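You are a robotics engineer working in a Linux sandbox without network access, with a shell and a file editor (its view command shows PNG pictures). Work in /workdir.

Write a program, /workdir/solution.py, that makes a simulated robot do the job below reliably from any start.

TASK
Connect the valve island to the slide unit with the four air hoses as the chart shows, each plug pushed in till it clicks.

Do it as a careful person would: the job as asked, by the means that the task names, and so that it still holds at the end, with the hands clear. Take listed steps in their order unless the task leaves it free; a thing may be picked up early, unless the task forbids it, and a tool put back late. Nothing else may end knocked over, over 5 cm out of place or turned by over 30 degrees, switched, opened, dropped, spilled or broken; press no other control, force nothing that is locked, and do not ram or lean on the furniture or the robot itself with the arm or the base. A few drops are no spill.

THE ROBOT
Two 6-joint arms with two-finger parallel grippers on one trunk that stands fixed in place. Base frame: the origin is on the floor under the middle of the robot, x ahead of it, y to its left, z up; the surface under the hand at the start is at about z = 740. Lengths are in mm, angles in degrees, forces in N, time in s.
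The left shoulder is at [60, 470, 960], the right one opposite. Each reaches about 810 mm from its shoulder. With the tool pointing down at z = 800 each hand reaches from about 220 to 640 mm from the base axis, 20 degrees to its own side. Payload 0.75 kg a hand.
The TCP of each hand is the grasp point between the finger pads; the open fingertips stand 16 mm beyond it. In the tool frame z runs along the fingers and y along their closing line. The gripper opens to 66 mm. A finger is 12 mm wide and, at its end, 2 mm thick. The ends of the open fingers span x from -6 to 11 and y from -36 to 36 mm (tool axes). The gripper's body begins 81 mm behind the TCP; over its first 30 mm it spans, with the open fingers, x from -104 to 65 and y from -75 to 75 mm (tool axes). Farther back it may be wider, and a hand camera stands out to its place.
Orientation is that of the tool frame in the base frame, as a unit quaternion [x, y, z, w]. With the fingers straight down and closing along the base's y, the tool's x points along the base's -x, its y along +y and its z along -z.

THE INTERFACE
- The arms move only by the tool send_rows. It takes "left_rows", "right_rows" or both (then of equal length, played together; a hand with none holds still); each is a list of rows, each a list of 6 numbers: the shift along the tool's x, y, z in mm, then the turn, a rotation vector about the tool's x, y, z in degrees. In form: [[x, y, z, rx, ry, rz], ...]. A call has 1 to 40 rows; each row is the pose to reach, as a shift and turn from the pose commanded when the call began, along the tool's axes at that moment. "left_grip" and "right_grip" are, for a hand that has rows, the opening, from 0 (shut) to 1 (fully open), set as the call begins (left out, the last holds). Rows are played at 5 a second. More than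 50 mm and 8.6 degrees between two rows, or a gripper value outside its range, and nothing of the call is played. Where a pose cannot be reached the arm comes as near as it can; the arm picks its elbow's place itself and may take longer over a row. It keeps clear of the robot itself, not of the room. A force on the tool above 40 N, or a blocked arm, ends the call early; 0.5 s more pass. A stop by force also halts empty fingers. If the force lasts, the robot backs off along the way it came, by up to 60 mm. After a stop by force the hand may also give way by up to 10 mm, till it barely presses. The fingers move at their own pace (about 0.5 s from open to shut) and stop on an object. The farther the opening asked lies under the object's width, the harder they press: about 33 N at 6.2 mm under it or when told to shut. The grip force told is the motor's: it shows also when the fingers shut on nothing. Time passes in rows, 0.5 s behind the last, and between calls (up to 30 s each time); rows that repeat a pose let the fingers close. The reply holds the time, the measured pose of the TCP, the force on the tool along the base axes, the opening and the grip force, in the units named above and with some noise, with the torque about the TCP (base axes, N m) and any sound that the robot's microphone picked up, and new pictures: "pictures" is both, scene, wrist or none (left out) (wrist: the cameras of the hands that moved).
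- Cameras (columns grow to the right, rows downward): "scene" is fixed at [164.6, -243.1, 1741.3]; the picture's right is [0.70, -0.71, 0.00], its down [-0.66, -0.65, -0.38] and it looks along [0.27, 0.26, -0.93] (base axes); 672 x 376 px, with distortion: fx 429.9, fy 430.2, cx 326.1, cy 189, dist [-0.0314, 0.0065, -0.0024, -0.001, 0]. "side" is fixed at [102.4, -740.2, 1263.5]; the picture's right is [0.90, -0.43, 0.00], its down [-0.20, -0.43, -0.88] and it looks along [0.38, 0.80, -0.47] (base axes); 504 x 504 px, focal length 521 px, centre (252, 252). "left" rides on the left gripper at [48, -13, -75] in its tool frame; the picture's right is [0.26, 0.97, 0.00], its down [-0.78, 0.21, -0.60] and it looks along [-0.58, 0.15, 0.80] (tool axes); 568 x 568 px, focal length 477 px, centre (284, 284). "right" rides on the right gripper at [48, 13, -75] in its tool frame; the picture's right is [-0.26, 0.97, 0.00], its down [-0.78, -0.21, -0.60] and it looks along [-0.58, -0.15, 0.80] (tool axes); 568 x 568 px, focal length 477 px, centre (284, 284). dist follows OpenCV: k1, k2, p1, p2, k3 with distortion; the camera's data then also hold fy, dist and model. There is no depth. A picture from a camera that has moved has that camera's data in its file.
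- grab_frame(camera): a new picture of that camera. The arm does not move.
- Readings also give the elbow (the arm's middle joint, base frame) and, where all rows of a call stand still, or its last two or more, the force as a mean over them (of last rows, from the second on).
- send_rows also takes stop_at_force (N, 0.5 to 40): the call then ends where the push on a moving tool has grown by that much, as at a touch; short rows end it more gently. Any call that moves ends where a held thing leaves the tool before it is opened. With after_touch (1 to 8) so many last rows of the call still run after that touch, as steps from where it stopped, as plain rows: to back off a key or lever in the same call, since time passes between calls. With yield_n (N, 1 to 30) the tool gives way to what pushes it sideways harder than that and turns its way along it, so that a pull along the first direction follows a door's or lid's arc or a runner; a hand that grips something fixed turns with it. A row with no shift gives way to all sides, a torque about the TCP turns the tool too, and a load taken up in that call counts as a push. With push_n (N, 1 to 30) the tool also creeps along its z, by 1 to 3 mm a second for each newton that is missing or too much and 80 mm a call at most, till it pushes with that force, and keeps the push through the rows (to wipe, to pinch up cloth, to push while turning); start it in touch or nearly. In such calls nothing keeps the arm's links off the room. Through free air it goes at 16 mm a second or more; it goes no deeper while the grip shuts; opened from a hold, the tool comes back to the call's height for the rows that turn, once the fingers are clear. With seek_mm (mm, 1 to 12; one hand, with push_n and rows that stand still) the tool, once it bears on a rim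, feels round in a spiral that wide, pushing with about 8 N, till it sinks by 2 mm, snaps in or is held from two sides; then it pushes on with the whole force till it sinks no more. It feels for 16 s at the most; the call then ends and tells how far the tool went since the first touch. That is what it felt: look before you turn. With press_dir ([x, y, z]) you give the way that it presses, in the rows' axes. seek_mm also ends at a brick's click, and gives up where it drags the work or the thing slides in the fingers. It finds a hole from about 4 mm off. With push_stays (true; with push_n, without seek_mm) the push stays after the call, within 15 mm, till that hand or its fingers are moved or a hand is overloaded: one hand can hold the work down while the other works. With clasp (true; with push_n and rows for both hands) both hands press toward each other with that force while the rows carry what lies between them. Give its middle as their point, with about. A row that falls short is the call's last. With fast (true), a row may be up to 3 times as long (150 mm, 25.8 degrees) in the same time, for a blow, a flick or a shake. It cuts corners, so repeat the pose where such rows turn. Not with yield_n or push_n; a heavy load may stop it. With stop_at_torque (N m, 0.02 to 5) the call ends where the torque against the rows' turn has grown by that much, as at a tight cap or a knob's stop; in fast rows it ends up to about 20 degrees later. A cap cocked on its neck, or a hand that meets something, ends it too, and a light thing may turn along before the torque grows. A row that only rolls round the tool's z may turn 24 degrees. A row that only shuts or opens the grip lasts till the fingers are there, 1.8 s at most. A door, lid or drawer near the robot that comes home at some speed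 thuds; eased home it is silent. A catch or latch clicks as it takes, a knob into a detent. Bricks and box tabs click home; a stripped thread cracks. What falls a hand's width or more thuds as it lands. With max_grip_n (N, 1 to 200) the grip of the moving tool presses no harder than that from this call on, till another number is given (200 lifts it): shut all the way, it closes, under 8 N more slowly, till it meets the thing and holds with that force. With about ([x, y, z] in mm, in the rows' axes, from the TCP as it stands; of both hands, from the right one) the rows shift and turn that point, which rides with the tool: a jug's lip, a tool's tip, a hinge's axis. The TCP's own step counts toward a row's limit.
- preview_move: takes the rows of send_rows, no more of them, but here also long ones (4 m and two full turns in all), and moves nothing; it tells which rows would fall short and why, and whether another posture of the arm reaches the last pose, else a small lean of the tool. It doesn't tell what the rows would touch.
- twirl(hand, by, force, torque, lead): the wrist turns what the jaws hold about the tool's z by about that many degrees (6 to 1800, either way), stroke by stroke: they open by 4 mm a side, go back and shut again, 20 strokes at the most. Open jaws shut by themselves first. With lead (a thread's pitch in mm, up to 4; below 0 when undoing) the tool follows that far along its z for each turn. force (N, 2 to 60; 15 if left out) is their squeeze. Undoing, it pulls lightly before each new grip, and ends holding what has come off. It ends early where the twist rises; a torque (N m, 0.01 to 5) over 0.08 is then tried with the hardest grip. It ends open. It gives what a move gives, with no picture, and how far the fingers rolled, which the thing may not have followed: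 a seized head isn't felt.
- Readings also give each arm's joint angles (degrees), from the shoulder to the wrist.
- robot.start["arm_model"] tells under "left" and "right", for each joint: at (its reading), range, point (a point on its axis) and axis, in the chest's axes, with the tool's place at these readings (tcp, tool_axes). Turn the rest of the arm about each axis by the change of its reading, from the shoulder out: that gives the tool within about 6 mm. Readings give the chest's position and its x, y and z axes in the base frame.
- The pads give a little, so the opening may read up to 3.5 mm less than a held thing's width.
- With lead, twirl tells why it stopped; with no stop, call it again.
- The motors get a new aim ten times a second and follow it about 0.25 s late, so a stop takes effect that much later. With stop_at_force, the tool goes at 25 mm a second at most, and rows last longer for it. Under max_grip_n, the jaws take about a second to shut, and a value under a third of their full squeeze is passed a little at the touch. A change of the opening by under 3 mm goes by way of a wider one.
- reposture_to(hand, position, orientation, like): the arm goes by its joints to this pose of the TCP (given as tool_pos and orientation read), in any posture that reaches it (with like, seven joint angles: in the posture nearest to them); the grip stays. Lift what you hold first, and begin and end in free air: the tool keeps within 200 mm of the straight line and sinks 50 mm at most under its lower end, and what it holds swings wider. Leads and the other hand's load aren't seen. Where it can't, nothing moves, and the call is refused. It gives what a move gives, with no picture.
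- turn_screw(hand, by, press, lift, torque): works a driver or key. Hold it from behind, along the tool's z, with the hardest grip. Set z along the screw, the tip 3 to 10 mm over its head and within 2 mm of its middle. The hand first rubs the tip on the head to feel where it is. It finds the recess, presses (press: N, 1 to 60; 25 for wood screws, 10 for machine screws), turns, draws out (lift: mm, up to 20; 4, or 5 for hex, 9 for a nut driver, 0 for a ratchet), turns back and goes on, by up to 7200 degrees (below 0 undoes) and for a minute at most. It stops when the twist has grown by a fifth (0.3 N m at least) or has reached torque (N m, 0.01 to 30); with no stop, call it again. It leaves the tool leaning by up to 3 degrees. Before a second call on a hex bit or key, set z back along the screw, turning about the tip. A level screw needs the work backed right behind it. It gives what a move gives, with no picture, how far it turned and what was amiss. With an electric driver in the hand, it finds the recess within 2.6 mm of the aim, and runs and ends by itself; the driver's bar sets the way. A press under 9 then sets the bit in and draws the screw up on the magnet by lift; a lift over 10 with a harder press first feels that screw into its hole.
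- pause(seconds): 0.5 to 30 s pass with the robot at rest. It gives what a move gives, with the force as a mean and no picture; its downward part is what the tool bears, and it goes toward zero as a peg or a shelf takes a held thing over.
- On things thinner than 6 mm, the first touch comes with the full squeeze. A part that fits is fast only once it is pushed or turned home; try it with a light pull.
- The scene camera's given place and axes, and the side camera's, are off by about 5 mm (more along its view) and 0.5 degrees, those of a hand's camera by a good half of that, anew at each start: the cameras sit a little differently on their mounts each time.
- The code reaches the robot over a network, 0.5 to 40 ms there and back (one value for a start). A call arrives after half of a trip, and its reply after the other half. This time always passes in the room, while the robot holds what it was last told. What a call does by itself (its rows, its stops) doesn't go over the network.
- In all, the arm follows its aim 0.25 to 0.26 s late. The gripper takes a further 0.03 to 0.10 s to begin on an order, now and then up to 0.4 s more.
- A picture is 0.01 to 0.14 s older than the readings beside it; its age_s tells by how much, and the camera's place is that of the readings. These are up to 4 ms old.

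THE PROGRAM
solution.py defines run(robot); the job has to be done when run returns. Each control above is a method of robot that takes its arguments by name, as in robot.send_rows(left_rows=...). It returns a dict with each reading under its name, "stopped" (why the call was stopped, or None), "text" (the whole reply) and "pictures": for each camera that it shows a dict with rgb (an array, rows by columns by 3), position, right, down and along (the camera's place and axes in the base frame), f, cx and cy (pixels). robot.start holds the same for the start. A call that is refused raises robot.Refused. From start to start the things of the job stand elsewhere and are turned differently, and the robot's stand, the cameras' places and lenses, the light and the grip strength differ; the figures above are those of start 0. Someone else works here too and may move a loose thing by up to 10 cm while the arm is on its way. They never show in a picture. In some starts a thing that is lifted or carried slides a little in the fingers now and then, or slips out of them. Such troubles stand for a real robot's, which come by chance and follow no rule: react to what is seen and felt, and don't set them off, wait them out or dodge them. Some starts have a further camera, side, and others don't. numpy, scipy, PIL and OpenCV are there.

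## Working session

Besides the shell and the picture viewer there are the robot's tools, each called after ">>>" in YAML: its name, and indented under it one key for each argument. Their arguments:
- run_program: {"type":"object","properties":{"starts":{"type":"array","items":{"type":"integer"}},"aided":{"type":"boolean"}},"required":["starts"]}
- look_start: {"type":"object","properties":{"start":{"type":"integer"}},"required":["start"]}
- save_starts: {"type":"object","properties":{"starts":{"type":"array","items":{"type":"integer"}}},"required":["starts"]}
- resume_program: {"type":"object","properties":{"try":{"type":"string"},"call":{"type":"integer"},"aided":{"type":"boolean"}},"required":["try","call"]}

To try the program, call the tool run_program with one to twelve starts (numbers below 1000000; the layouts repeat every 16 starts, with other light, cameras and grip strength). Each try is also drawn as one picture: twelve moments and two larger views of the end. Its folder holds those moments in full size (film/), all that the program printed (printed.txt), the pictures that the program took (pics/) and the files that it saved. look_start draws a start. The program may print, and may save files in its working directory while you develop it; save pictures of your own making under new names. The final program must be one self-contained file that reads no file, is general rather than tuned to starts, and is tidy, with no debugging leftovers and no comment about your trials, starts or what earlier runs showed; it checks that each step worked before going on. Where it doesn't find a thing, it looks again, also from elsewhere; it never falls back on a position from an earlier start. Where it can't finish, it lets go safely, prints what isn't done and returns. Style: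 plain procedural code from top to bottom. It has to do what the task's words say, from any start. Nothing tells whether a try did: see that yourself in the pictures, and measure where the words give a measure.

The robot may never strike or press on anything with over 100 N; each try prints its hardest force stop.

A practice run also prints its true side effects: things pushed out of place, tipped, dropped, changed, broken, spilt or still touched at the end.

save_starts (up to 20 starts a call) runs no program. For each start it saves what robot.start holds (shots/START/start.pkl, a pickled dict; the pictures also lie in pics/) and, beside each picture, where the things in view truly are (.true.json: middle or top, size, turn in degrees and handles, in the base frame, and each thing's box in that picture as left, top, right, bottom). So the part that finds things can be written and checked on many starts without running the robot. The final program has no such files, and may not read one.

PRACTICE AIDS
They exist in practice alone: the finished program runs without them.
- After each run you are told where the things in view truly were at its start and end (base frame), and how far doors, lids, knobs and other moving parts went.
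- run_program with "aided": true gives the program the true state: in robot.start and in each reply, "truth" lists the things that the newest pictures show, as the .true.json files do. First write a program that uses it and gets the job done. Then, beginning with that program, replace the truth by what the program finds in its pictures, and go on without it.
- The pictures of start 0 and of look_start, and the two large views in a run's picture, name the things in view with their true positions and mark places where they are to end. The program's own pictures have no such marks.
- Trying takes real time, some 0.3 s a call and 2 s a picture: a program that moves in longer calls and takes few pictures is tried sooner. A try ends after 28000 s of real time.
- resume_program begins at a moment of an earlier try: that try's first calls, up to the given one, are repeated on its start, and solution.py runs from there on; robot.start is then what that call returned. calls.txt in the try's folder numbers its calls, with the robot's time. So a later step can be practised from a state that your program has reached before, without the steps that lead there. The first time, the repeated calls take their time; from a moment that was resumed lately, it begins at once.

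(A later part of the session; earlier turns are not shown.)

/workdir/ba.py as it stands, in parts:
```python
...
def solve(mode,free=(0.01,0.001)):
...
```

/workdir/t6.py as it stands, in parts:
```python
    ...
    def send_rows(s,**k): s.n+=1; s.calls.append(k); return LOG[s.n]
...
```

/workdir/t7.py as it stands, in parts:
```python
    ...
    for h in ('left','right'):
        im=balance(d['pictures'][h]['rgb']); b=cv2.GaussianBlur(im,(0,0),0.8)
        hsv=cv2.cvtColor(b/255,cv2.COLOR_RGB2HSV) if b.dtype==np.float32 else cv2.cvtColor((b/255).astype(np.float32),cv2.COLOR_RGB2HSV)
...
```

View /workdir/v/a.png

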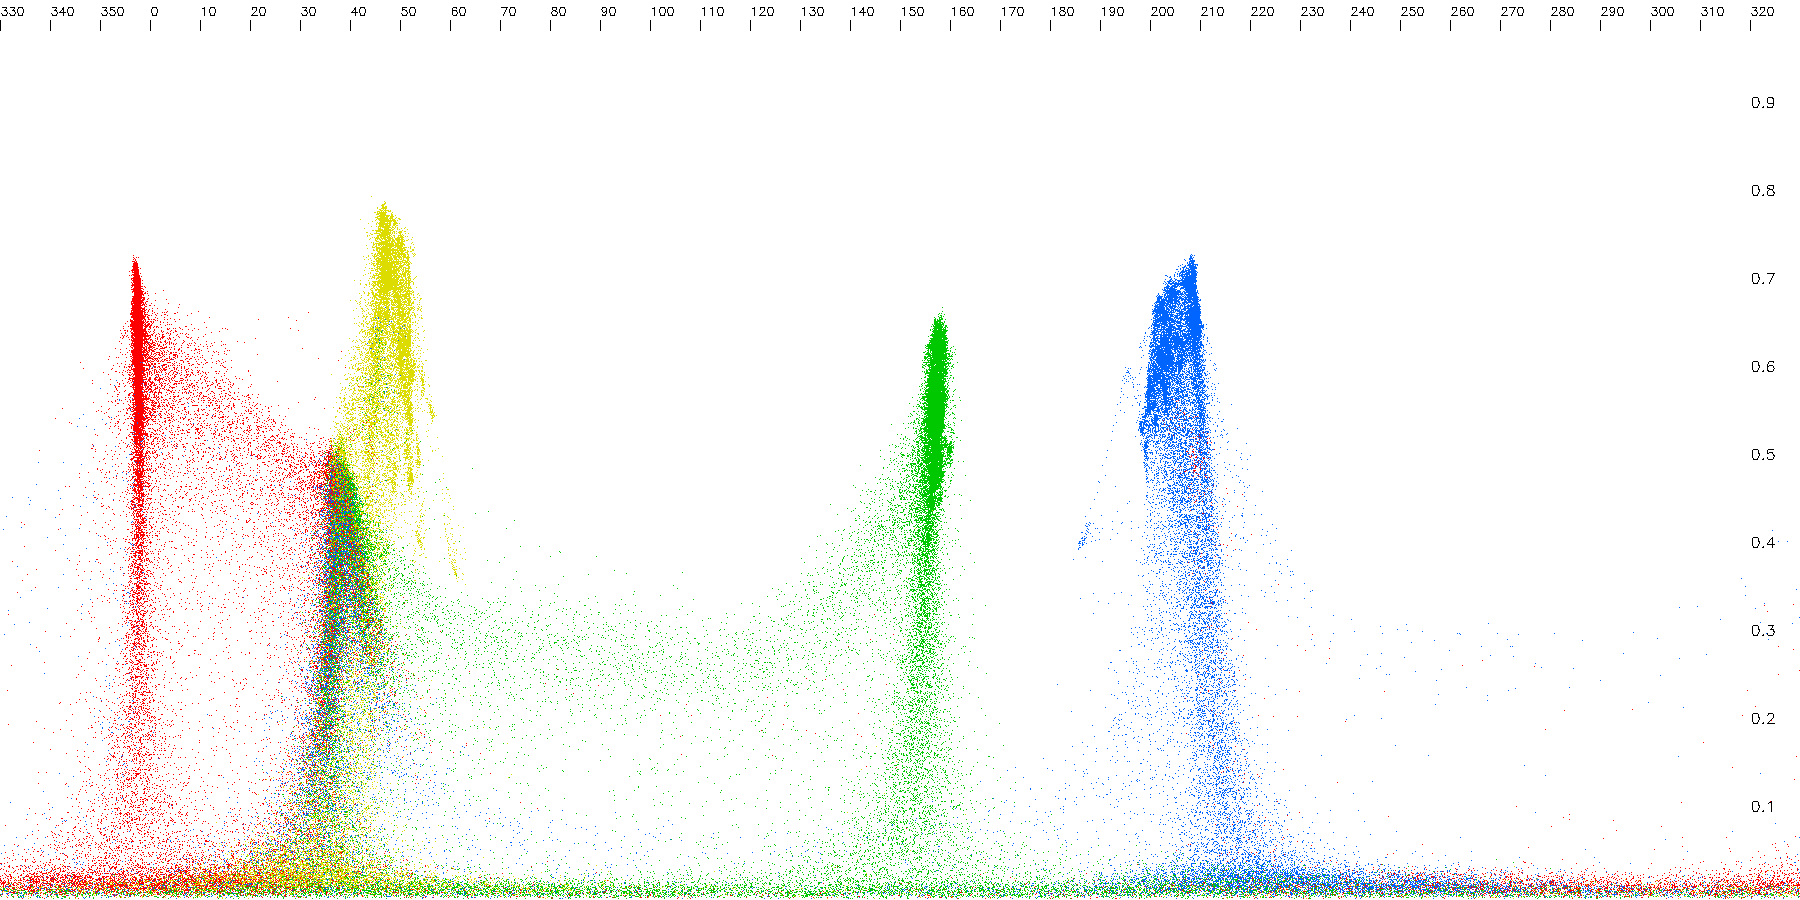

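```bash
cd /workdir; mkdir -p src; cat > src/a_head.py <<'E'
"""Connects the valve island to the slide unit with four push-in air hoses.

Lengths are in mm and angles in degrees. A pose is a position and a rotation matrix in the base frame.
"""
import cv2
import numpy as np
from scipy.ndimage import map_coordinates
from scipy.spatial.transform import Rotation

# The chart, and the labels of each unit's ports from left to right.
CHART = {"blue": ("1A", "GRIP"), "yellow": ("1B", "OPEN"), "red": ("2A", "OUT"), "green": ("2B", "IN")}
LABELS = (("1A", "1B", "2A", "2B"), ("OUT", "IN", "OPEN", "GRIP"))
PORT_PITCH, PORT_HEIGHT, RING_RADIUS = 44.0, 38.0, 8.6
BENCH_GUESS = 740.0

HANDS = ("left", "right")
SIDE = {"left": 1.0, "right": -1.0}
JOINTS = [0, 1, 3, 4, 5, 6]
FULL_OPENING = 66.0
UP = np.array([0.0, 0.0, 1.0])

# What the program knows: the robot, its last reply, each arm's state and the calibration.
state = {}
arms = {}


def unit(v):
    return v / np.linalg.norm(v, axis=-1, keepdims=True)


def turn(vector):
    return Rotation.from_rotvec(vector, degrees=True).as_matrix()


def turn_between(start, end):
    return Rotation.from_matrix(end @ start.T).as_rotvec(degrees=True)


def heading(v):
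    return np.degrees(np.arctan2(v[1], v[0]))


def along(yaw):
    return np.array([np.cos(np.radians(yaw)), np.sin(np.radians(yaw)), 0.0])


def attitude(yaw, tilt, roll=0.0):
    """Tool axes: facing yaw, fingers tilted forward by tilt, then rolled about the forward direction."""
    return Rotation.from_euler("ZXY", [yaw, roll, -tilt], degrees=True).as_matrix() @ np.diag([-1.0, 1.0, -1.0])

E
cat > src/b_kin.py <<'E'

# ---------------------------------------------------------------- kinematics

def chain(hand, q):
    """Tool position and axes, joint axes and joint points for joint angles q (any leading shape)."""
    arm = arms[hand]
    angle = np.radians(q - arm["at"])[..., None, None]
    steps = np.eye(3) + np.sin(angle) * arm["cross"] + (1 - np.cos(angle)) * (arm["cross"] @ arm["cross"])
    axes, points = np.empty(q.shape + (3,)), np.empty(q.shape + (3,))
    R, shift = np.eye(3), np.zeros(3)
    for j, point in enumerate(arm["points"]):
        axes[..., j, :], points[..., j, :] = R @ arm["axes"][j], R @ point + shift
        R = R @ steps[..., j, :, :]
        shift = points[..., j, :] - R @ point
    return R @ arm["tcp"] + shift, R @ arm["tool_axes"], axes, points


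def gravity_load(hand, q):
    """Rough torque of the arm's own weight on each joint (N m)."""
    _, R, axes, points = chain(hand, q)
    load = np.zeros(q.shape)
    for weight, place, joints in ((5.0, points[..., 2, :], 2), (5.0, points[..., 4, :], 3),
                                  (9.0, points[..., 4, :] + 90 * R[..., 2], 5)):
        torque = np.cross(place[..., None, :] - points, -weight * UP) / 1000
        load[..., :joints] += (axes * torque).sum(-1)[..., :joints]
    return load


def arm_errors(hand, params):
    """Joint offsets, camera shift, camera turn and joint give of one arm, out of the calibration."""
    own = params[:18] if hand == "left" else params[18:36]
    return own[:6], own[6:9], own[9:12], own[12:]


def joint_errors(hand, q, params=None):
    offsets, _, _, give = arm_errors(hand, state["params"] if params is None else params)
    return offsets + give * gravity_load(hand, q)


def true_pose(hand, q=None, params=None):
    q = arms[hand]["q"] if q is None else q
    return chain(hand, q + joint_errors(hand, q, params))[:2]


def camera_mount(hand, params=None):
    _, shift, twist, _ = arm_errors(hand, state["params"] if params is None else params)
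    return arms[hand]["mount"][0] + shift, turn(twist) @ arms[hand]["mount"][1]


def camera_pose(hand, q=None, params=None):
    (p, R), (place, axes) = true_pose(hand, q, params), camera_mount(hand, params)
    return p + R @ place, R @ axes


def jacobian(hand, q):
    """Shift (mm) and turn (degrees) of the tool for each degree of each joint."""
    p, _, axes, points = chain(hand, q)
    return np.vstack([np.radians(np.cross(axes, p - points)).T, axes.T])


def solve_joints(hand, p, R, q):
    """Joint angles near q that put the nominal arm at the pose, or None."""
    q = np.array(q, float)
    for _ in range(40):
        now, axes = chain(hand, q)[:2]
        miss = np.r_[p - now, turn_between(axes, R)]
        if np.abs(miss).max() < 0.002:
            return q
        J = jacobian(hand, q)
        step = np.linalg.solve(J.T @ J + 1e-4 * np.eye(6), J.T @ miss)
        q += step * min(1.0, 20 / np.abs(step).max())
    return None


def joints_for(hand, p, R, q=None):
    """Joint readings at which the tool is truly at the pose, or None."""
    if q is None:
        wrist = p - arms[hand]["hand_length"] * R[:, 2] - arms[hand]["points"][1]
        waist = -SIDE[hand] * heading(wrist)
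        q = np.array([waist, 25.0, 90.0, 0.0, 60.0, waist + SIDE[hand] * heading(np.cross(R[:, 1], UP))])
    q = solve_joints(hand, p, R, q)
    return None if q is None else q - joint_errors(hand, q)


def ease_of(hand, p, R):
    """How comfortably the arm takes the pose: below 0 it is stretched, folded or near a joint's limit."""
    arm = arms[hand]
    reach = np.linalg.norm(p - arm["hand_length"] * R[:, 2] - arm["points"][1])
    stretch = min(arm["length"] - 8 - reach, reach - 230) / 25
    q = joints_for(hand, p, R) if stretch > 0 else None
    if q is None:
        return min(stretch, -0.01)
    limits = min((q - arm["range"][:, 0]).min(), (arm["range"][:, 1] - q).min()) - 4
    return min(stretch, limits / 10, (q[4] - 14) / 12, (110 - abs(q[3])) / 25)

E
cat > src/c_move.py <<'E'

# ---------------------------------------------------------------- motion

# A soft joint rests anywhere in a band round its command. Per joint, in degrees: the band's half
# width, its growth with the load, and the sag of its middle with the load.
BAND = np.array([0.22, 0.45, 0.45, 0.2, 0.3, 0.2])
BAND_GROWTH = np.array([0.0, 0.04, 0.04, 0.0, 0.0, 0.0])
SAG = np.array([0.0, 0.14, 0.1, 0.5, 0.5, 0.0])


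def set_up(robot):
    start = robot.start
    state.update(robot=robot, params=np.zeros(44), views=[], units=[False, False], plugged={})
    for hand in HANDS:
        model, picture = start["arm_model"][hand], start["pictures"][hand]
        chest, chest_axes = np.array(start["chest position"]), np.array(start["chest axes"]).T
        axes = unit(np.array(model["axis"])[JOINTS]) @ chest_axes.T
        points = np.array(model["point"])[JOINTS] @ chest_axes.T + chest
        tcp = chest_axes @ model["tcp"] + chest
        p, R = read_pose(start, hand)
        camera = Rotation.from_matrix(np.array([picture[k] for k in ("right", "down", "along")]).T).as_matrix()
        arms[hand] = dict(
            at=np.array(model["at"])[JOINTS], range=np.array(model["range"])[JOINTS], axes=axes, points=points,
            cross=np.cross(np.eye(3), axes[:, None]), tcp=tcp,
            tool_axes=chest_axes @ Rotation.from_matrix(np.array(model["tool_axes"]).T).as_matrix(),
            length=np.linalg.norm(points[2] - points[1]) + np.linalg.norm(points[4] - points[2]),
            hand_length=np.linalg.norm(tcp - points[4]), mount=(R.T @ (picture["position"] - p), R.T @ camera),
            f=picture["f"], centre=np.array([picture["cx"], picture["cy"]]), command=None, trim=np.zeros((2, 6)))
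    take_reply(start)


def read_pose(reply, hand):
    return np.array(reply[hand + "_tool_pos"], float), Rotation.from_quat(reply[hand + "_orientation"]).as_matrix()


def take_reply(reply):
    """Notes the joint angles, sharpened by the finer reading of the tool's pose."""
    state["reply"] = reply
    for hand in HANDS:
        q = np.array(reply[hand + "_joint angles"], float)[JOINTS]
        (p, R), (now, axes) = read_pose(reply, hand), chain(hand, q)[:2]
        weight = np.array([8.0] * 3 + [25.0] * 3)
        J, miss = jacobian(hand, q) * weight[:, None], np.r_[p - now, turn_between(axes, R)] * weight
        arms[hand]["q"] = q + np.linalg.solve(J.T @ J + 25.0 ** 2 * np.eye(6), J.T @ miss)


def lead(hand, q, side):
    """How far the command must lie from q for each joint to slide up (1), down (-1) or stay (0)."""
    load, (down, up) = gravity_load(hand, q), arms[hand]["trim"]
    band = BAND + BAND_GROWTH * np.abs(load) + (up - down) / 2
    return -SAG * load + (up + down) / 2 + side * band


def play(hand, commands, opening=None, picture=False, **options):
    """Plays joint commands as rows; True if they all ran."""
    arm = arms[hand]
    for first in range(0, len(commands), 40):
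        p, R = chain(hand, np.array(commands[first:first + 40]))[:2]
        origin, axes = arm["command"]
        rows = np.c_[(p - origin) @ axes, Rotation.from_matrix(axes.T @ R).as_rotvec(degrees=True)]
        options[hand + "_rows"] = rows.tolist()
        if opening is not None:
            options[hand + "_grip"] = float(np.clip(opening / FULL_OPENING, 0, 1))
        last = first + 40 >= len(commands)
        take_reply(state["robot"].send_rows(pictures="wrist" if picture and last else "none", **options))
        arm["command"], arm["sent"] = (p[-1], R[-1]), commands[min(first + 40, len(commands)) - 1]
        if state["reply"]["stopped"]:
            arm["command"], arm["sent"] = read_pose(state["reply"], hand), arm["q"]
            return False
    return True


def anchor(hand):
    """Makes the commanded pose known exactly, by commanding an absolute one in free air."""
    arm = arms[hand]
    q = arm["q"] + lead(hand, arm["q"], 0)
    p, R = chain(hand, q)[:2]
    like = np.zeros(7)
    like[JOINTS] = q
    take_reply(state["robot"].reposture_to(hand=hand, position=p.tolist(), like=like.tolist(),
                                           orientation=Rotation.from_matrix(R).as_quat().tolist()))
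    arm["command"], arm["sent"] = (p, R), q


def move(hand, p, R, speed=150.0, opening=None, picture=False):
    """Takes the tool along a straight line to the true pose, leading each joint by its friction."""
    arm = arms[hand]
    q0, (p0, R0) = arm["q"], true_pose(hand)
    far = np.linalg.norm(turn_between(R0, R)) > 15
    q1 = joints_for(hand, p, R, None if far else q0)
    if q1 is None:
        return False
    length = max(np.linalg.norm(p - p0) / speed, np.linalg.norm(turn_between(R0, R)) / 24, np.abs(q1 - q0).max() / 30)
    count = int(np.ceil(length * 5)) + 3
    pace = np.minimum(np.minimum(np.arange(1, count + 1) / 2, np.arange(count, 0, -1) ** 1.5 / 6), 1)
    side, before, commands = np.zeros(6), q0, []
    for share in np.cumsum(pace) / pace.sum():
        blend = q0 + share * (q1 - q0)
        q = joints_for(hand, p0 + share * (p - p0), true_pose(hand, blend)[1], blend)
        q = blend if q is None else q
        moving = np.abs(q - before) > 0.03
        side[moving], before = np.sign(q - before)[moving], np.where(moving, q, before)
        commands.append(q + lead(hand, q, side))
    commands = [(arm["sent"] + commands[0]) / 2] + commands + [commands[-1]]
    if not play(hand, commands, opening, picture):
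        return False
    learn_friction(hand, q0, q1, side)
    return True


def learn_friction(hand, start, goal, side):
    """Shifts the band edge that each joint slid on by part of what the joint fell short."""
    arm = arms[hand]
    for j in np.flatnonzero(side):
        edge = int(side[j] > 0)
        arm["trim"][edge, j] = np.clip(arm["trim"][edge, j] + 0.6 * np.clip(goal[j] - arm["q"][j], -0.4, 0.4), -0.7, 0.7)


def settle(hand, p, R, within=0.7, tries=4, **options):
    """Moves again till the tool rests close to the pose; returns how far off it is."""
    for _ in range(tries):
        if not move(hand, p, R, **options):
            return np.inf
        miss = np.linalg.norm(true_pose(hand)[0] - p)
        if miss < within:
            break
    return miss


def grip(hand, opening, picture=False):
    return play(hand, [arms[hand]["sent"]] * 4, opening, picture)


def park(hand):
    move(hand, np.array([310.0, SIDE[hand] * 450, 980.0]), attitude(0, 0), speed=200)

E
cat > src/d_cal.py <<'E'

# ---------------------------------------------------------------- ports and calibration

# Likely size of each arm error: joint offsets, camera shift, camera turn and joint give.
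ARM_SPREAD = [1.3, 0.5, 0.5, 2.5, 1.6, 2.2, 2.0, 2.0, 2.0, 0.3, 0.3, 0.3, 1e-3, 0.03, 0.08, 0.3, 0.3, 1e-3]


def snapshot(hand):
    """The hand camera's newest picture, white balanced, with where it was taken from."""
    reply = state["reply"]
    if hand not in (reply.get("pictures") or {}):
        reply = state["robot"].grab_frame(camera=hand)
    image = reply["pictures"][hand]["rgb"].astype(np.float32) + 4
    sample = image[::4, ::4].reshape(-1, 3)
    sample = sample[sample.max(1) < 250]
    sample = sample[sample.sum(1) >= np.percentile(sample.sum(1), 35)]
    image /= np.median(sample / sample.mean(1, keepdims=True), 0)
    return dict(hand=hand, image=image, q=arms[hand]["q"], pose=camera_pose(hand))


def to_pixels(hand, seen):
    """Picture coordinates (of pixel centres) of points given in the camera's frame."""
    return seen[..., :2] / np.maximum(seen[..., 2:], 1e-6) * arms[hand]["f"] + arms[hand]["centre"] - 0.5


def project(view, points):
    place, axes = view["pose"]
    return to_pixels(view["hand"], (points - place) @ axes)


def on_level(view, pixels, z):
    """Where the rays through pixels meet the height z, and how deep in the view that is."""
    arm, (place, axes) = arms[view["hand"]], view["pose"]
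    flat = (np.asarray(pixels, float) + 0.5 - arm["centre"]) / arm["f"]
    rays = np.concatenate([flat, np.ones(flat.shape[:-1] + (1,))], -1) @ axes.T
    depth = (z - place[2]) / np.minimum(rays[..., 2], -0.02)
    return place + rays * depth[..., None], depth


def sample(image, pixels):
    return map_coordinates(image, [pixels[..., 1], pixels[..., 0]], order=1, mode="nearest")


def find_rings(view):
    """Pixel centres and radii of whole brass rings with a dark hole."""
    log = np.log(cv2.GaussianBlur(view["image"], (0, 0), 0.8))
    warm, red = log[..., 0] - log[..., 2], log[..., 0] - log[..., 1]
    grey = view["image"][..., :2].mean(2)
    rings = []
    for level in (0.3, 0.2, 0.45, 0.12):
        mask = ((warm > level) & (red < 0.6 * warm + 0.05)).astype(np.uint8)
        for outline in cv2.findContours(mask, cv2.RETR_EXTERNAL, cv2.CHAIN_APPROX_NONE)[0]:
            m = cv2.moments(cv2.convexHull(outline))
            if not 20 < len(outline) < 400 or m["m00"] < 30:
                continue
            centre = np.array([m["m10"], m["m01"]]) / m["m00"]
            spread, axes = np.linalg.eigh(np.array([[m["mu20"], m["mu11"]], [m["mu11"], m["mu02"]]]) / m["m00"])
            radii = 2 * np.sqrt(np.abs(spread)) + 0.4
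            if radii[0] < 0.35 * radii[1] or radii[1] < 5 or any(np.linalg.norm(centre - c) < r for c, r in rings):
                continue
            centre = hole_centre(grey, warm, centre, axes * radii)
            if centre is not None:
                rings.append((centre, radii[1]))
    return rings


def hole_centre(grey, warm, centre, ellipse):
    """Middle of the dark hole inside a ring's ellipse, or None if it does not look like a port."""
    t = np.linspace(0, 2 * np.pi, 32, endpoint=False)
    spokes = np.c_[np.cos(t), np.sin(t)] @ ellipse.T
    waves = np.c_[np.ones(32), np.cos(t), np.sin(t), np.cos(2 * t), np.sin(2 * t)]
    brass, warmth = np.median(sample(grey, centre + 0.72 * spokes)), sample(warm, centre + 0.72 * spokes)
    stands_out = warmth - sample(warm, centre + 1.45 * spokes) > 0.4 * np.median(warmth)
    if (sample(grey, centre + 0.1 * spokes).mean() > 0.72 * brass or stands_out.mean() < 0.8
            or warmth.min() < 0.4 * np.median(warmth)):
        return None
    steps, each = np.linspace(0, 0.72, 37), np.arange(32)
    for _ in range(3):
        profile = sample(grey, centre + steps[:, None, None] * spokes)
        level = (profile[:6].mean() + brass) / 2
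        i = np.argmax(profile[3:] > level, 0) + 3
        inner, outer = profile[i - 1, each], profile[i, each]
        good = (outer > level) & (inner <= level)
        if good.sum() < 29:
            return None
        radius = (steps[i - 1] + 0.02 * (level - inner) / np.maximum(outer - inner, 1e-3))[good]
        shape = np.linalg.lstsq(waves[good], radius, rcond=None)[0]
        centre = centre + ellipse @ shape[1:3]
    is_round = np.std(waves[good] @ shape - radius) < 0.025 and np.hypot(*shape[3:]) < 0.09
    return centre if is_round and 0.27 < shape[0] < 0.58 else None


def all_ports(params=None):
    """Centres of the eight ports: the valve island's from left to right, then the slide unit's."""
    units = (state["params"] if params is None else params)[36:].reshape(2, 4)
    steps = (1.5 - np.arange(4))[:, None] * PORT_PITCH
    return np.vstack([u[:3] + steps * along(u[3] + 90) for u in units])


def port_yaw(port):
    return state["params"][39 + 4 * (port // 4)]


def bench_z():
    return all_ports()[:, 2].mean() - PORT_HEIGHT


def rows_of_four(view, rings):
    """Each run of four evenly spaced rings in the view: their places and pixels from left to right."""
    pixels = np.array([centre for centre, _ in rings]).reshape(-1, 2)
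    places = on_level(view, pixels, BENCH_GUESS + PORT_HEIGHT)[0]
    rows = []
    for first in places:
        for last in places:
            if first[1] > last[1] and 0.8 < np.linalg.norm(last - first) / (3 * PORT_PITCH) < 1.2:
                gaps = np.linalg.norm(np.linspace(first, last, 4)[:, None] - places, axis=2)
                if gaps.min(1).max() < 6:
                    rows.append((places[gaps.argmin(1)], pixels[gaps.argmin(1)]))
    return rows


def add_view(view, ports, pixels):
    """Keeps ring sightings for the calibration, weighted for the small unknown error of each posture."""
    place, axes = view["pose"]
    seen = (all_ports()[ports] - place) @ axes
    nudged = [seen + 0.25 * e for e in np.eye(3)] + [seen @ turn(0.05 * e) for e in np.eye(3)]
    shared = np.array([(to_pixels(view["hand"], s) - to_pixels(view["hand"], seen)).ravel() for s in nudged])
    noise = shared.T @ shared + 0.25 ** 2 * np.eye(2 * len(ports))
    state["views"].append(dict(hand=view["hand"], q=view["q"], ports=list(ports), pixels=np.array(pixels),
                               whiten=np.linalg.inv(np.linalg.cholesky(noise))))


def ring_misses(params):
    ports, misses = all_ports(params), []
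    for hand in HANDS:
        views = [v for v in state["views"] if v["hand"] == hand]
        if views:
            for v, place, axes in zip(views, *camera_pose(hand, np.array([v["q"] for v in views]), params)):
                misses.append(v["whiten"] @ (to_pixels(hand, (ports[v["ports"]] - place) @ axes) - v["pixels"]).ravel())
    return np.concatenate(misses)


def calibrate(rounds=3):
    """Fits both arms' errors and both units' places to all ring sightings."""
    params = state["params"]
    spread = np.array(ARM_SPREAD * 2 + [1e3, 1e3, 4.0, 1e2] * 2)
    prior = np.zeros(44)
    prior[36:] = params[36:]
    prior[[38, 42]] = BENCH_GUESS + PORT_HEIGHT
    level = np.zeros(44)
    level[[38, 42]] = 10, -10
    for i in range(rounds):
        miss = ring_misses(params)
        J = np.array([(ring_misses(params + 1e-3 * e) - miss) / 1e-3 for e in np.eye(44)]).T
        weight = 1 / (1 + (miss / 3) ** 2) if i > 0 else np.ones(len(miss))
        normal = J.T @ (weight[:, None] * J) + np.diag(spread ** -2.0) + np.outer(level, level)
        slope = J.T @ (weight * miss) + (params - prior) / spread ** 2 + level * (level @ params)
        params = params - np.linalg.solve(normal, slope)
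    state["params"] = params


def use_rings(view, rings, within):
    """Adds the rings that lie within so many mm of a known port and fits again; returns those ports."""
    expected, (place, axes) = project(view, all_ports()), view["pose"]
    scale = arms[view["hand"]]["f"] / np.maximum((all_ports() - place) @ axes[:, 2], 1)
    matches = {}
    for centre, radius in rings:
        off = np.linalg.norm(expected - centre, axis=1) / scale
        port = int(off.argmin())
        if state["units"][port // 4] and off[port] < within and 0.7 < radius / scale[port] / RING_RADIUS < 1.4:
            matches[port] = centre
    if matches:
        add_view(view, list(matches), list(matches.values()))
        calibrate()
        view["pose"] = camera_pose(view["hand"], view["q"])
    return list(matches)


def aim_at(hand, target, distance, R):
    """Tool position from which the camera sees the target just clear of the fingertips."""
    place, axes = camera_mount(hand)
    return target - R @ (place + distance * axes @ unit(np.array([0.0, -0.27, 1.0])))


def look_at(hand, target, distance, R):
    p = aim_at(hand, target, distance, R)
    if ease_of(hand, p, R) > 0 and move(hand, p, R, opening=FULL_OPENING, picture=True):
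        return snapshot(hand)
    return None


def find_unit(hand):
    """Looks along the back of the bench for the unit on this hand's side."""
    index = HANDS.index(hand)
    for x, y in ((520, 130), (520, 30), (520, 230), (520, -60), (600, 100), (440, 100), (520, 330)):
        middle = all_ports()[:4].mean(0)[1] - 135 if index else -115
        view = look_at(hand, np.array([x, middle + SIDE[hand] * y, BENCH_GUESS + PORT_HEIGHT]), 380,
                       attitude(-SIDE[hand] * 20, 22))
        rows = rows_of_four(view, find_rings(view)) if view else []
        rows = [row for row in rows if index == 0 or row[0][:, 1].mean() < middle]
        if rows:
            places, pixels = max(rows, key=lambda row: SIDE[hand] * row[0][0, 1])
            state["params"][36 + 4 * index:40 + 4 * index] = np.r_[places.mean(0), heading(places[0] - places[3]) - 90]
            state["units"][index] = True
            add_view(view, 4 * index + np.arange(4), pixels)
            calibrate()
            return True
    return False


def study_unit(hand, index, angles):
    """Views a unit's ports from several sides, which calibrates the arm and fixes the unit's place."""
    for distance, yaw, tilt, roll in angles:
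        target = all_ports()[4 * index:4 * index + 4].mean(0)
        for back in (0, 40, 80):
            view = look_at(hand, target, distance + back,
                           attitude(port_yaw(4 * index) + SIDE[hand] * yaw, tilt, SIDE[hand] * roll))
            if view:
                use_rings(view, find_rings(view), 18)
                break


def survey_units():
    angles = ((330, -15, 20, -25), (300, -45, 15, -10), (230, -40, 5, 10), (240, -10, 10, 25), (250, 25, 10, 0),
              (240, 20, 25, -30), (200, -5, 35, -35), (200, -20, 5, -25), (210, 0, 20, 0))
    for hand in HANDS:
        anchor(hand)
        park(hand)
    for index, hand in enumerate(HANDS):
        if not find_unit(hand):
            return False
        study_unit(hand, index, angles)
        if index:
            study_unit(hand, 0, ((260, -30, 25, -20), (240, -10, 25, -30)))
        park(hand)
    return True

E
cat > dev.py <<'E'

# ======== development harness
import pickle as _pk, time as _time, os as _os
np.set_printoptions(suppress=True,linewidth=220,precision=2)
_F=open('out.txt','w'); _os.makedirs('snap',exist_ok=True)
_N={'call':0,'snap':0}; _MOVES=[]
def P(*a):
    print('[%d %.0fs]'%(_N['call'],state.get('reply',{}).get('t',0)),*[round(float(x),2) if isinstance(x,(float,np.floating)) else x for x in a],file=_F,flush=True)
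class _Rob:
    def __init__(s,r): s.r=r; s.start=r.start; s.Refused=r.Refused
    def __getattr__(s,n):
        def f(**k):
            out=getattr(s.r,n)(**k); _N['call']+=1
            if out.get('stopped'): P('STOPPED',out['stopped'])
            odd=[l for l in out['text'].split('\n') if not any(l.startswith(p) for p in ('t:','left_','right_','chest','stops so far','left joints allow','right joints allow','truth'))]
            if odd: P('TEXT',odd)
            if 'truth' in out: _N['truth']=out['truth']
            return out
        return f
_snapshot=snapshot
def snapshot(hand):
    v=_snapshot(hand); _N['snap']+=1; v['name']='%04d_%s'%(_N['call'],hand[0])
    cv2.imwrite('snap/%s.png'%v['name'],np.clip(v['image']-4,0,255).astype(np.uint8)[...,::-1])
    _pk.dump(dict(hand=hand,q=v['q'],pose=v['pose'],params=state['params'].copy(),truth=_N.get('truth'),width=state['reply'][hand+'_width'],plugged=dict(state['plugged'])),open('snap/%s.pkl'%v['name'],'wb'))
    return v
_learn=learn_friction
def learn_friction(hand,start,goal,side):
    _MOVES.append((hand,start,goal,side.copy(),arms[hand]['q'],arms[hand]['sent'],gravity_load(hand,goal),np.linalg.norm(true_pose(hand,goal)[0]-true_pose(hand)[0])))
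    _learn(hand,start,goal,side)
def _dump():
    _pk.dump(dict(arms=arms,state={k:v for k,v in state.items() if k not in ('robot','reply')},moves=_MOVES),open('end.pkl','wb'))
def _wrap(fn):
    def run(robot):
        try: fn(_Rob(robot))
        finally: _dump()
    return run
def truth_plugs(colour):
    return [np.array(t['centre']) for t in _N['truth'] if t['name']==colour+' plug']
E
cat > exp1.py <<'E'
def _exp(robot):
    set_up(robot)
    P(survey_units())
    P(state['params'][:18]);P(state['params'][18:36]);P(state['params'][36:]);P([(v['hand'][0],len(v['ports'])) for v in state['views']],np.std(ring_misses(state['params'])))
    rng=np.random.default_rng(0)
    for h in HANDS:
        for base,R in ((np.array([330,SIDE[h]*250,790.]),attitude(SIDE[h]*90,20)),(all_ports()[1 if h=='left' else 6]+[-70,0,15],attitude(0,25,-SIDE[h]*25))):
            move(h,base+[0,0,100],R); move(h,base,R)
            for k in range(8):
                p=base+rng.uniform(-1,1,3)*(8 if k%2 else 2); o=[]
                for i in range(3):
                    move(h,p,R,speed=30); o.append(true_pose(h)[0]-p)
                P(h,*o)
            move(h,base+[0,0,100],R)
        P(arms[h]['trim'])
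        park(h)
run=_wrap(_exp)
E
cat > build.sh <<'E'
#!/bin/bash
cd /workdir; cat src/*.py > core.py
if [ "$1" = final ]; then cp core.py solution.py; else cat core.py dev.py $1 > solution.py; fi
python3 -m py_compile solution.py
E
chmod +x build.sh; ./build.sh exp1.py; python3 - <<'E'
import pickle,numpy as np,time
from core import *
class R: start=pickle.load(open('shots/0/start.pkl','rb'))
set_up(R)
for h in HANDS:
    print(arms[h]['q'],arms[h]['length'],arms[h]['hand_length'],arms[h]['mount'][0],gravity_load(h,arms[h]['q']))
    for yaw in (-90,0,90):
        t=time.time();print(joints_for(h,np.array([400,SIDE[h]*100,800]),attitude(yaw,25,-SIDE[h]*20)),ease_of(h,np.array([400,SIDE[h]*100,800]),attitude(yaw,25,-SIDE[h]*20)),time.time()-t)
    v=snapshot(h); print(rows_of_four(v,find_rings(v)))
E
```

```text
[ 5.18130134e+01  1.56813332e+01  6.97944003e+01 -2.01373033e-02
  9.53355538e+01  5.15711977e+01] 605.8137918013092 199.81964367899366 [ 47.64574304 -12.99080451 -74.78116185] [ 0.00000000e+00  6.80562225e+00  4.17488274e+00  9.69731533e-04
 -1.10819347e-02  0.00000000e+00]
[ 35.42300816  42.46896085  82.23954917  36.59453182  61.41574324
 -69.86197513] 2.3531039154625097 0.0023272037506103516
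[ 50.34213648  29.31197503 108.48066633 -32.93351872  13.5077133
  84.96110579] -0.041023891677676616 0.0027332305908203125
[ 58.55615966  49.56808598  68.02804424 -29.78432647  77.34822023
 163.52977097] 0.7470229034672314 0.0019674301147460938
[]
[5.12757162e+01 1.27620997e+01 8.43495359e+01 5.80242395e-02
 8.37095462e+01 5.09935905e+01] 605.8691677843583 199.82104493771428 [ 48.74524546  12.15020814 -74.23647006] [ 0.00000000e+00  6.51821592e+00  4.15675151e+00 -5.92038769e-04
 -1.12321342e-02  0.00000000e+00]
[ 58.53030941  49.49390019  68.17767269 -29.80354054  77.26684099
 163.53536098] 0.7464639018867303 0.002245187759399414
[ 50.29351865  29.27423509 108.54063109 -32.88174878  13.46754356
  84.85724417] -0.044371370102264475 0.00267791748046875
[ 35.38717178  42.44374719  82.30251731  36.5966157   61.40685502
 -69.9266698 ] 2.3556252805423674 0.0019669532775878906
[(array([[ 544.99309312, -101.24608411,  778.        ],
       [ 547.30339493, -146.80728361,  778.        ],
       [ 549.56930434, -192.20816313,  778.        ],
       [ 551.94454764, -237.62037375,  778.        ]]), array([[405.36360596, 320.16762738],
       [350.83164964, 332.18537126],
       [298.75910041, 343.62878798],
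       [248.83981373, 354.69394788]]))]
```

>>> run_program:
  starts: [0,20]
  aided: true

```text
start 0: the program ran to its end; ended at 304 s after 134 calls; force stops 0; side effects: none; picture: runs/007_start0/film.png
truly, at the start (base frame, mm): blue air hose middle [425.0, 57.0, 743.0]; blue plug middle [388.0, 349.0, 746.0], turned -172.0 degrees; blue plug middle [489.0, -231.0, 746.0], turned -153.0 degrees; yellow air hose middle [276.0, -18.0, 743.0]; yellow plug middle [282.0, 279.0, 746.0], turned 175.0 degrees; yellow plug middle [271.0, -316.0, 746.0], turned 175.0 degrees; red air hose middle [487.0, 20.0, 743.0]; red plug middle [532.0, 314.0, 746.0], turned 166.0 degrees; red plug middle [428.0, -271.0, 746.0], turned 171.0 degrees; green air hose middle [327.0, -20.0, 743.0]; green plug middle [326.0, 278.0, 746.0], turned 176.0 degrees; green plug middle [328.0, -317.0, 746.0], turned 177.0 degrees
truly, at the end (base frame, mm): blue air hose middle [425.0, 57.0, 743.0]; blue plug middle [388.0, 349.0, 746.0], turned -172.0 degrees; blue plug middle [489.0, -231.0, 746.0], turned -153.0 degrees; yellow air hose middle [276.0, -18.0, 743.0]; yellow plug middle [282.0, 279.0, 746.0], turned 175.0 degrees; yellow plug middle [271.0, -316.0, 746.0], turned 175.0 degrees; red air hose middle [487.0, 20.0, 743.0]; red plug middle [532.0, 314.0, 746.0], turned 166.0 degrees; red plug middle [428.0, -271.0, 746.0], turned 171.0 degrees; green air hose middle [327.0, -20.0, 743.0]; green plug middle [326.0, 278.0, 746.0], turned 176.0 degrees; green plug middle [328.0, -317.0, 746.0], turned 177.0 degrees

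start 20: the program ran to its end; ended at 298 s after 132 calls; force stops 0; side effects: none; picture: runs/007_start20/film.png
truly, at the start (base frame, mm): blue air hose middle [516.0, -81.0, 743.0]; blue plug middle [483.0, 215.0, 746.0], turned -171.0 degrees; blue plug middle [549.0, -376.0, 746.0], turned -176.0 degrees; yellow air hose middle [337.0, -27.0, 743.0]; yellow plug middle [320.0, 270.0, 746.0], turned 179.0 degrees; yellow plug middle [354.0, -324.0, 746.0], turned 180.0 degrees; red air hose middle [543.0, -182.0, 743.0]; red plug middle [509.0, 113.0, 747.0], turned -82.0 degrees; red plug middle [582.0, -476.0, 746.0], turned -178.0 degrees; green air hose middle [488.0, -44.0, 743.0]; green plug middle [546.0, 245.0, 746.0], turned 170.0 degrees; green plug middle [452.0, -336.0, 746.0], turned 172.0 degrees
truly, at the end (base frame, mm): blue air hose middle [516.0, -81.0, 743.0]; blue plug middle [483.0, 215.0, 746.0], turned -171.0 degrees; blue plug middle [549.0, -376.0, 746.0], turned -176.0 degrees; yellow air hose middle [337.0, -27.0, 743.0]; yellow plug middle [320.0, 270.0, 746.0], turned 179.0 degrees; yellow plug middle [354.0, -324.0, 746.0], turned 180.0 degrees; red air hose middle [543.0, -182.0, 743.0]; red plug middle [509.0, 113.0, 747.0], turned -82.0 degrees; red plug middle [582.0, -476.0, 746.0], turned -178.0 degrees; green air hose middle [488.0, -44.0, 743.0]; green plug middle [546.0, 245.0, 746.0], turned 170.0 degrees; green plug middle [452.0, -336.0, 746.0], turned 172.0 degrees
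```

```bash
cd /workdir; ls runs; for d in $(ls -d runs/* | tail -2); do cat $d/out.txt | cut -c1-250; done
```

```text
002_start0
005_start0
005_start18
005_start20
006_start0
007_start0
007_start20
[24 82s] True
[24 82s] [-0.    0.16 -0.07 -4.58 -1.49  0.42  1.73  3.31 -2.22 -0.14  0.01 -0.08  0.    0.   -0.03  0.25  0.16  0.  ]
[24 82s] [-0.    0.01 -0.11  2.2   1.69  1.92  0.75 -0.04 -0.58  0.05 -0.15  0.04  0.    0.02  0.02 -0.21  0.05  0.  ]
[24 82s] [ 543.12  100.81  778.84    1.58  517.74 -177.71  778.84    0.85]
[24 82s] [('l', 4), ('l', 4), ('l', 4), ('l', 4), ('l', 4), ('l', 1), ('l', 4), ('r', 4), ('r', 4), ('r', 4), ('r', 4), ('r', 4), ('r', 4), ('r', 4), ('r', 2), ('r', 4)] 0.31
[29 96s] left [-0.07  0.36  0.18] [ 0.48 -0.33  0.08] [ 0.04  0.09 -0.27]
[32 101s] left [-0.38 -1.02 -0.45] [-0.5   0.39 -0.11] [ 0.57 -1.03  0.57]
[35 106s] left [ 0.44 -0.02 -0.74] [-0.15  1.14 -0.13] [0.33 0.45 0.25]
[38 112s] left [-0.14  0.79  0.36] [0.03 0.47 0.07] [ 0.85 -0.38 -0.31]
[41 117s] left [-0.01  0.05 -0.58] [ 0.17 -0.75  0.63] [ 0.03 -0.07 -0.48]
[44 123s] left [0.7  0.19 0.45] [0.4  0.47 0.35] [-0.48 -0.47  0.29]
[47 128s] left [-0.65  0.98 -0.07] [ 0.02 -0.78  0.05] [ 0.1  -0.78  0.13]
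[50 134s] left [-0.22  0.54 -1.03] [-0.59 -0.04  1.14] [-0.1   0.17  0.23]
[56 149s] left [-0.29  0.52 -0.4 ] [0.6  0.02 0.29] [0.66 0.43 0.28]
[59 154s] left [-1.28  0.39 -1.06] [-0.42 -0.04 -0.69] [ 0.35 -0.69 -0.09]
[62 160s] left [-0.5  -1.71  0.01] [-0.4  -0.07 -0.77] [ 1.15  1.76 -0.08]
[65 165s] left [-0.44 -0.01 -0.2 ] [ 1.23 -0.13  0.74] [ 0.15 -0.05  0.09]
[68 170s] left [ 1.6  -0.94  0.99] [0.22 0.37 0.96] [-0.37  0.82 -0.67]
[71 175s] left [0.48 0.52 0.21] [ 0.24 -0.11  0.28] [-0.   -0.43  0.37]
[74 180s] left [-1.24 -0.28 -1.73] [-0.53  0.27 -0.32] [0.51 0.38 0.46]
[77 186s] left [0.37 0.13 0.67] [ 0.01 -0.97  0.55] [ 0.12  0.19 -0.17]
[78 188s] [[ 0.05 -0.16  0.32 -0.16  0.21 -0.02]
 [ 0.02 -0.12 -0.21 -0.01 -0.15 -0.02]]
[84 206s] right [-0.78 -0.53  0.23] [0.39 0.25 0.54] [0.12 0.44 0.34]
[87 211s] right [-1.01  0.59  0.54] [-0.25  0.42  0.05] [-0.54 -0.12  0.18]
[90 216s] right [ 0.56  0.09 -0.39] [-0.12 -0.43  0.23] [-0.26 -0.2  -0.6 ]
[93 222s] right [ 0.23 -0.69 -0.09] [ 0.8  -0.29 -0.8 ] [ 0.27 -0.36 -0.17]
[96 227s] right [-0.4  -0.65 -0.15] [-1.21  0.22  0.52] [-0.1   0.86 -0.29]
[99 232s] right [1.93 0.44 0.48] [-0.12  0.11  0.12] [ 0.03  0.99 -0.01]
[102 237s] right [-0.05 -0.77  0.61] [-0.14  0.22 -0.57] [-0.16  0.27 -0.28]
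[105 243s] right [-0.34 -0.39  0.02] [0.61 0.58 0.1 ] [ 0.05 -0.33  0.45]
[111 259s] right [-0.27 -0.27 -0.18] [-0.13 -0.5  -0.26] [ 0.16 -0.33  0.12]
[114 265s] right [ 0.46 -0.81  0.14] [-1.83  0.64 -0.29] [-0.32  0.16  0.17]
[117 270s] right [0.82 0.01 0.29] [ 0.57 -0.11  0.2 ] [ 0.2  -0.01  0.32]
[120 276s] right [-0.12 -0.22 -0.91] [-0.46 -0.16 -0.26] [-0.02 -0.76 -0.31]
[123 281s] right [ 0.69 -0.23  1.35] [-0.19  0.46 -0.47] [-0.79 -0.72 -0.67]
[126 286s] right [0.63 0.16 0.56] [-0.41  0.31  0.15] [-0.36 -0.35 -0.16]
[129 292s] right [-0.33 -0.16 -0.3 ] [-0.86 -0.18 -0.59] [-0.04 -0.82 -0.33]
[132 298s] right [-0.86 -0.87 -0.86] [ 0.79 -0.54  0.2 ] [ 0.09 -0.61 -0.12]
[133 300s] [[ 0.08 -0.09  0.28  0.46  0.03 -0.7 ]
 [ 0.01 -0.1  -0.15  0.7  -0.29 -0.46]]
[22 74s] True
[22 74s] [ 2.15  1.06 -0.19  1.5  -1.9   1.2  -0.22 -8.26  1.19 -0.1  -0.31  0.14  0.   -0.04 -0.02 -0.06  0.31  0.  ]
[22 74s] [ 2.22  0.49 -0.22 -1.77  1.06  3.39  1.34 -1.87  1.46  0.12 -0.15  0.11  0.   -0.    0.02  0.14 -0.02  0.  ]
[22 74s] [ 562.29  -45.3   776.59    1.3   568.32 -271.56  776.58    1.47]
[22 74s] [('l', 4), ('l', 4), ('l', 4), ('l', 4), ('r', 4), ('r', 6), ('r', 4), ('r', 4), ('r', 4), ('r', 4), ('r', 4), ('r', 3), ('r', 3), ('r', 4), ('r', 3), ('r', 3)] 1.24
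[27 88s] left [ 0.71 -1.25  0.51] [-0.28 -0.49  0.04] [-1.19  0.41 -0.89]
[30 94s] left [-0.68 -0.67  0.61] [-0.59 -0.56  0.36] [-0.39 -1.17 -0.32]
[33 99s] left [0.7  1.29 0.43] [ 0.83 -0.55  0.2 ] [ 0.33 -0.03 -0.03]
[36 104s] left [-0.57 -2.32  1.73] [ 0.49  1.25 -0.45] [ 0.47  1.18 -0.36]
[39 110s] left [-1.35 -0.38 -1.3 ] [-0.19 -0.48 -0.35] [ 0.05  0.39 -0.43]
[42 116s] left [0.68 0.28 0.22] [ 0.09 -0.71  0.5 ] [ 0.03 -0.85  0.15]
[45 121s] left [-0.83  1.51 -0.16] [-0.9  -0.35 -0.78] [-0.85 -0.4  -0.  ]
[48 126s] left [ 0.07  1.68 -0.61] [ 0.04 -0.98  0.75] [-0.76  0.55 -0.28]
[54 142s] left [-1.13  0.17 -1.12] [-0.13  1.83 -2.32] [ 0.73  0.54 -0.65]
[57 147s] left [ 0.64 -1.22  2.06] [-0.23 -0.72  0.07] [ 1.12 -1.41  2.76]
[60 153s] left [ 0.34 -1.04  2.09] [-0.27  1.44 -2.2 ] [-1.26  0.28 -1.69]
[63 158s] left [-0.91 -1.34  1.46] [ 0.62 -0.87  0.73] [ 0.53 -0.51  0.6 ]
[66 163s] left [ 1.36 -0.43 -1.89] [-1.09 -0.   -1.  ] [ 0.25  0.14 -0.57]
[69 168s] left [ 0.36  1.82 -3.81] [1.03 0.34 3.39] [ 0.43 -0.77  2.5 ]
[72 174s] left [-1.36 -0.86  0.3 ] [1.   0.99 0.27] [ 0.59 -0.54  0.95]
[75 179s] left [-0.95 -1.67  1.18] [ 0.32 -0.11 -0.41] [ 0.63  1.22 -1.28]
[76 181s] [[ 0.07 -0.37  0.44  0.31 -0.03 -0.01]
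 [-0.02  0.03 -0.05 -0.06 -0.21 -0.42]]
[82 199s] right [ 0.89 -0.1   0.47] [0.24 0.22 0.14] [0.35 0.06 0.1 ]
[85 204s] right [-0.01 -0.45  0.99] [0.18 1.1  0.32] [-0.35 -1.05 -0.33]
[88 210s] right [ 0.91 -0.3  -0.19] [-0.02 -0.47 -0.08] [ 0.    0.67 -0.17]
[91 215s] right [ 0.99 -0.14 -0.61] [-0.63  0.72  0.18] [ 0.08 -0.17  0.19]
[94 221s] right [ 1.05 -1.63 -0.25] [0.25 0.94 1.13] [-0.37  0.31 -1.5 ]
[97 226s] right [-0.23 -0.53 -1.06] [0.91 1.03 1.88] [-0.1   0.59  0.31]
[100 231s] right [ 0.84 -0.66  1.11] [-0.36 -0.37 -1.12] [-0.69  0.34  0.21]
[103 237s] right [-0.6  -1.08 -1.58] [0.62 0.65 0.6 ] [-2.42 -2.66 -1.75]
[109 254s] right [0.81 0.76 1.  ] [ 0.48  0.59 -0.56] [-0.3  -0.03 -0.52]
[112 260s] right [-1.01  1.64 -1.54] [0.03 0.61 0.14] [ 1.22 -0.09  1.06]
[115 265s] right [ 0.49 -0.88  1.43] [-0.24  0.51 -0.42] [ 1.04 -0.25  1.5 ]
[118 270s] right [-0.4  -1.42 -1.15] [-0.59  0.11 -0.72] [0.28 0.48 0.43]
[121 275s] right [-0.57  0.19 -0.33] [0.59 0.16 0.56] [ 0.59 -0.01  0.48]
[124 281s] right [-0.86 -0.54 -1.1 ] [ 0.47  1.   -0.1 ] [-1.29  0.03 -1.27]
[127 286s] right [ 0.78 -1.68  0.42] [-0.67 -0.6  -0.43] [-1.02  0.65 -0.44]
[130 292s] right [1.23 0.75 1.11] [ 0.11 -0.28  0.27] [-0.29 -0.28 -0.22]
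[131 294s] [[-0.02  0.06  0.06  0.3  -0.04 -0.03]
 [ 0.04 -0.05 -0.27 -0.03 -0.04 -0.4 ]]
```

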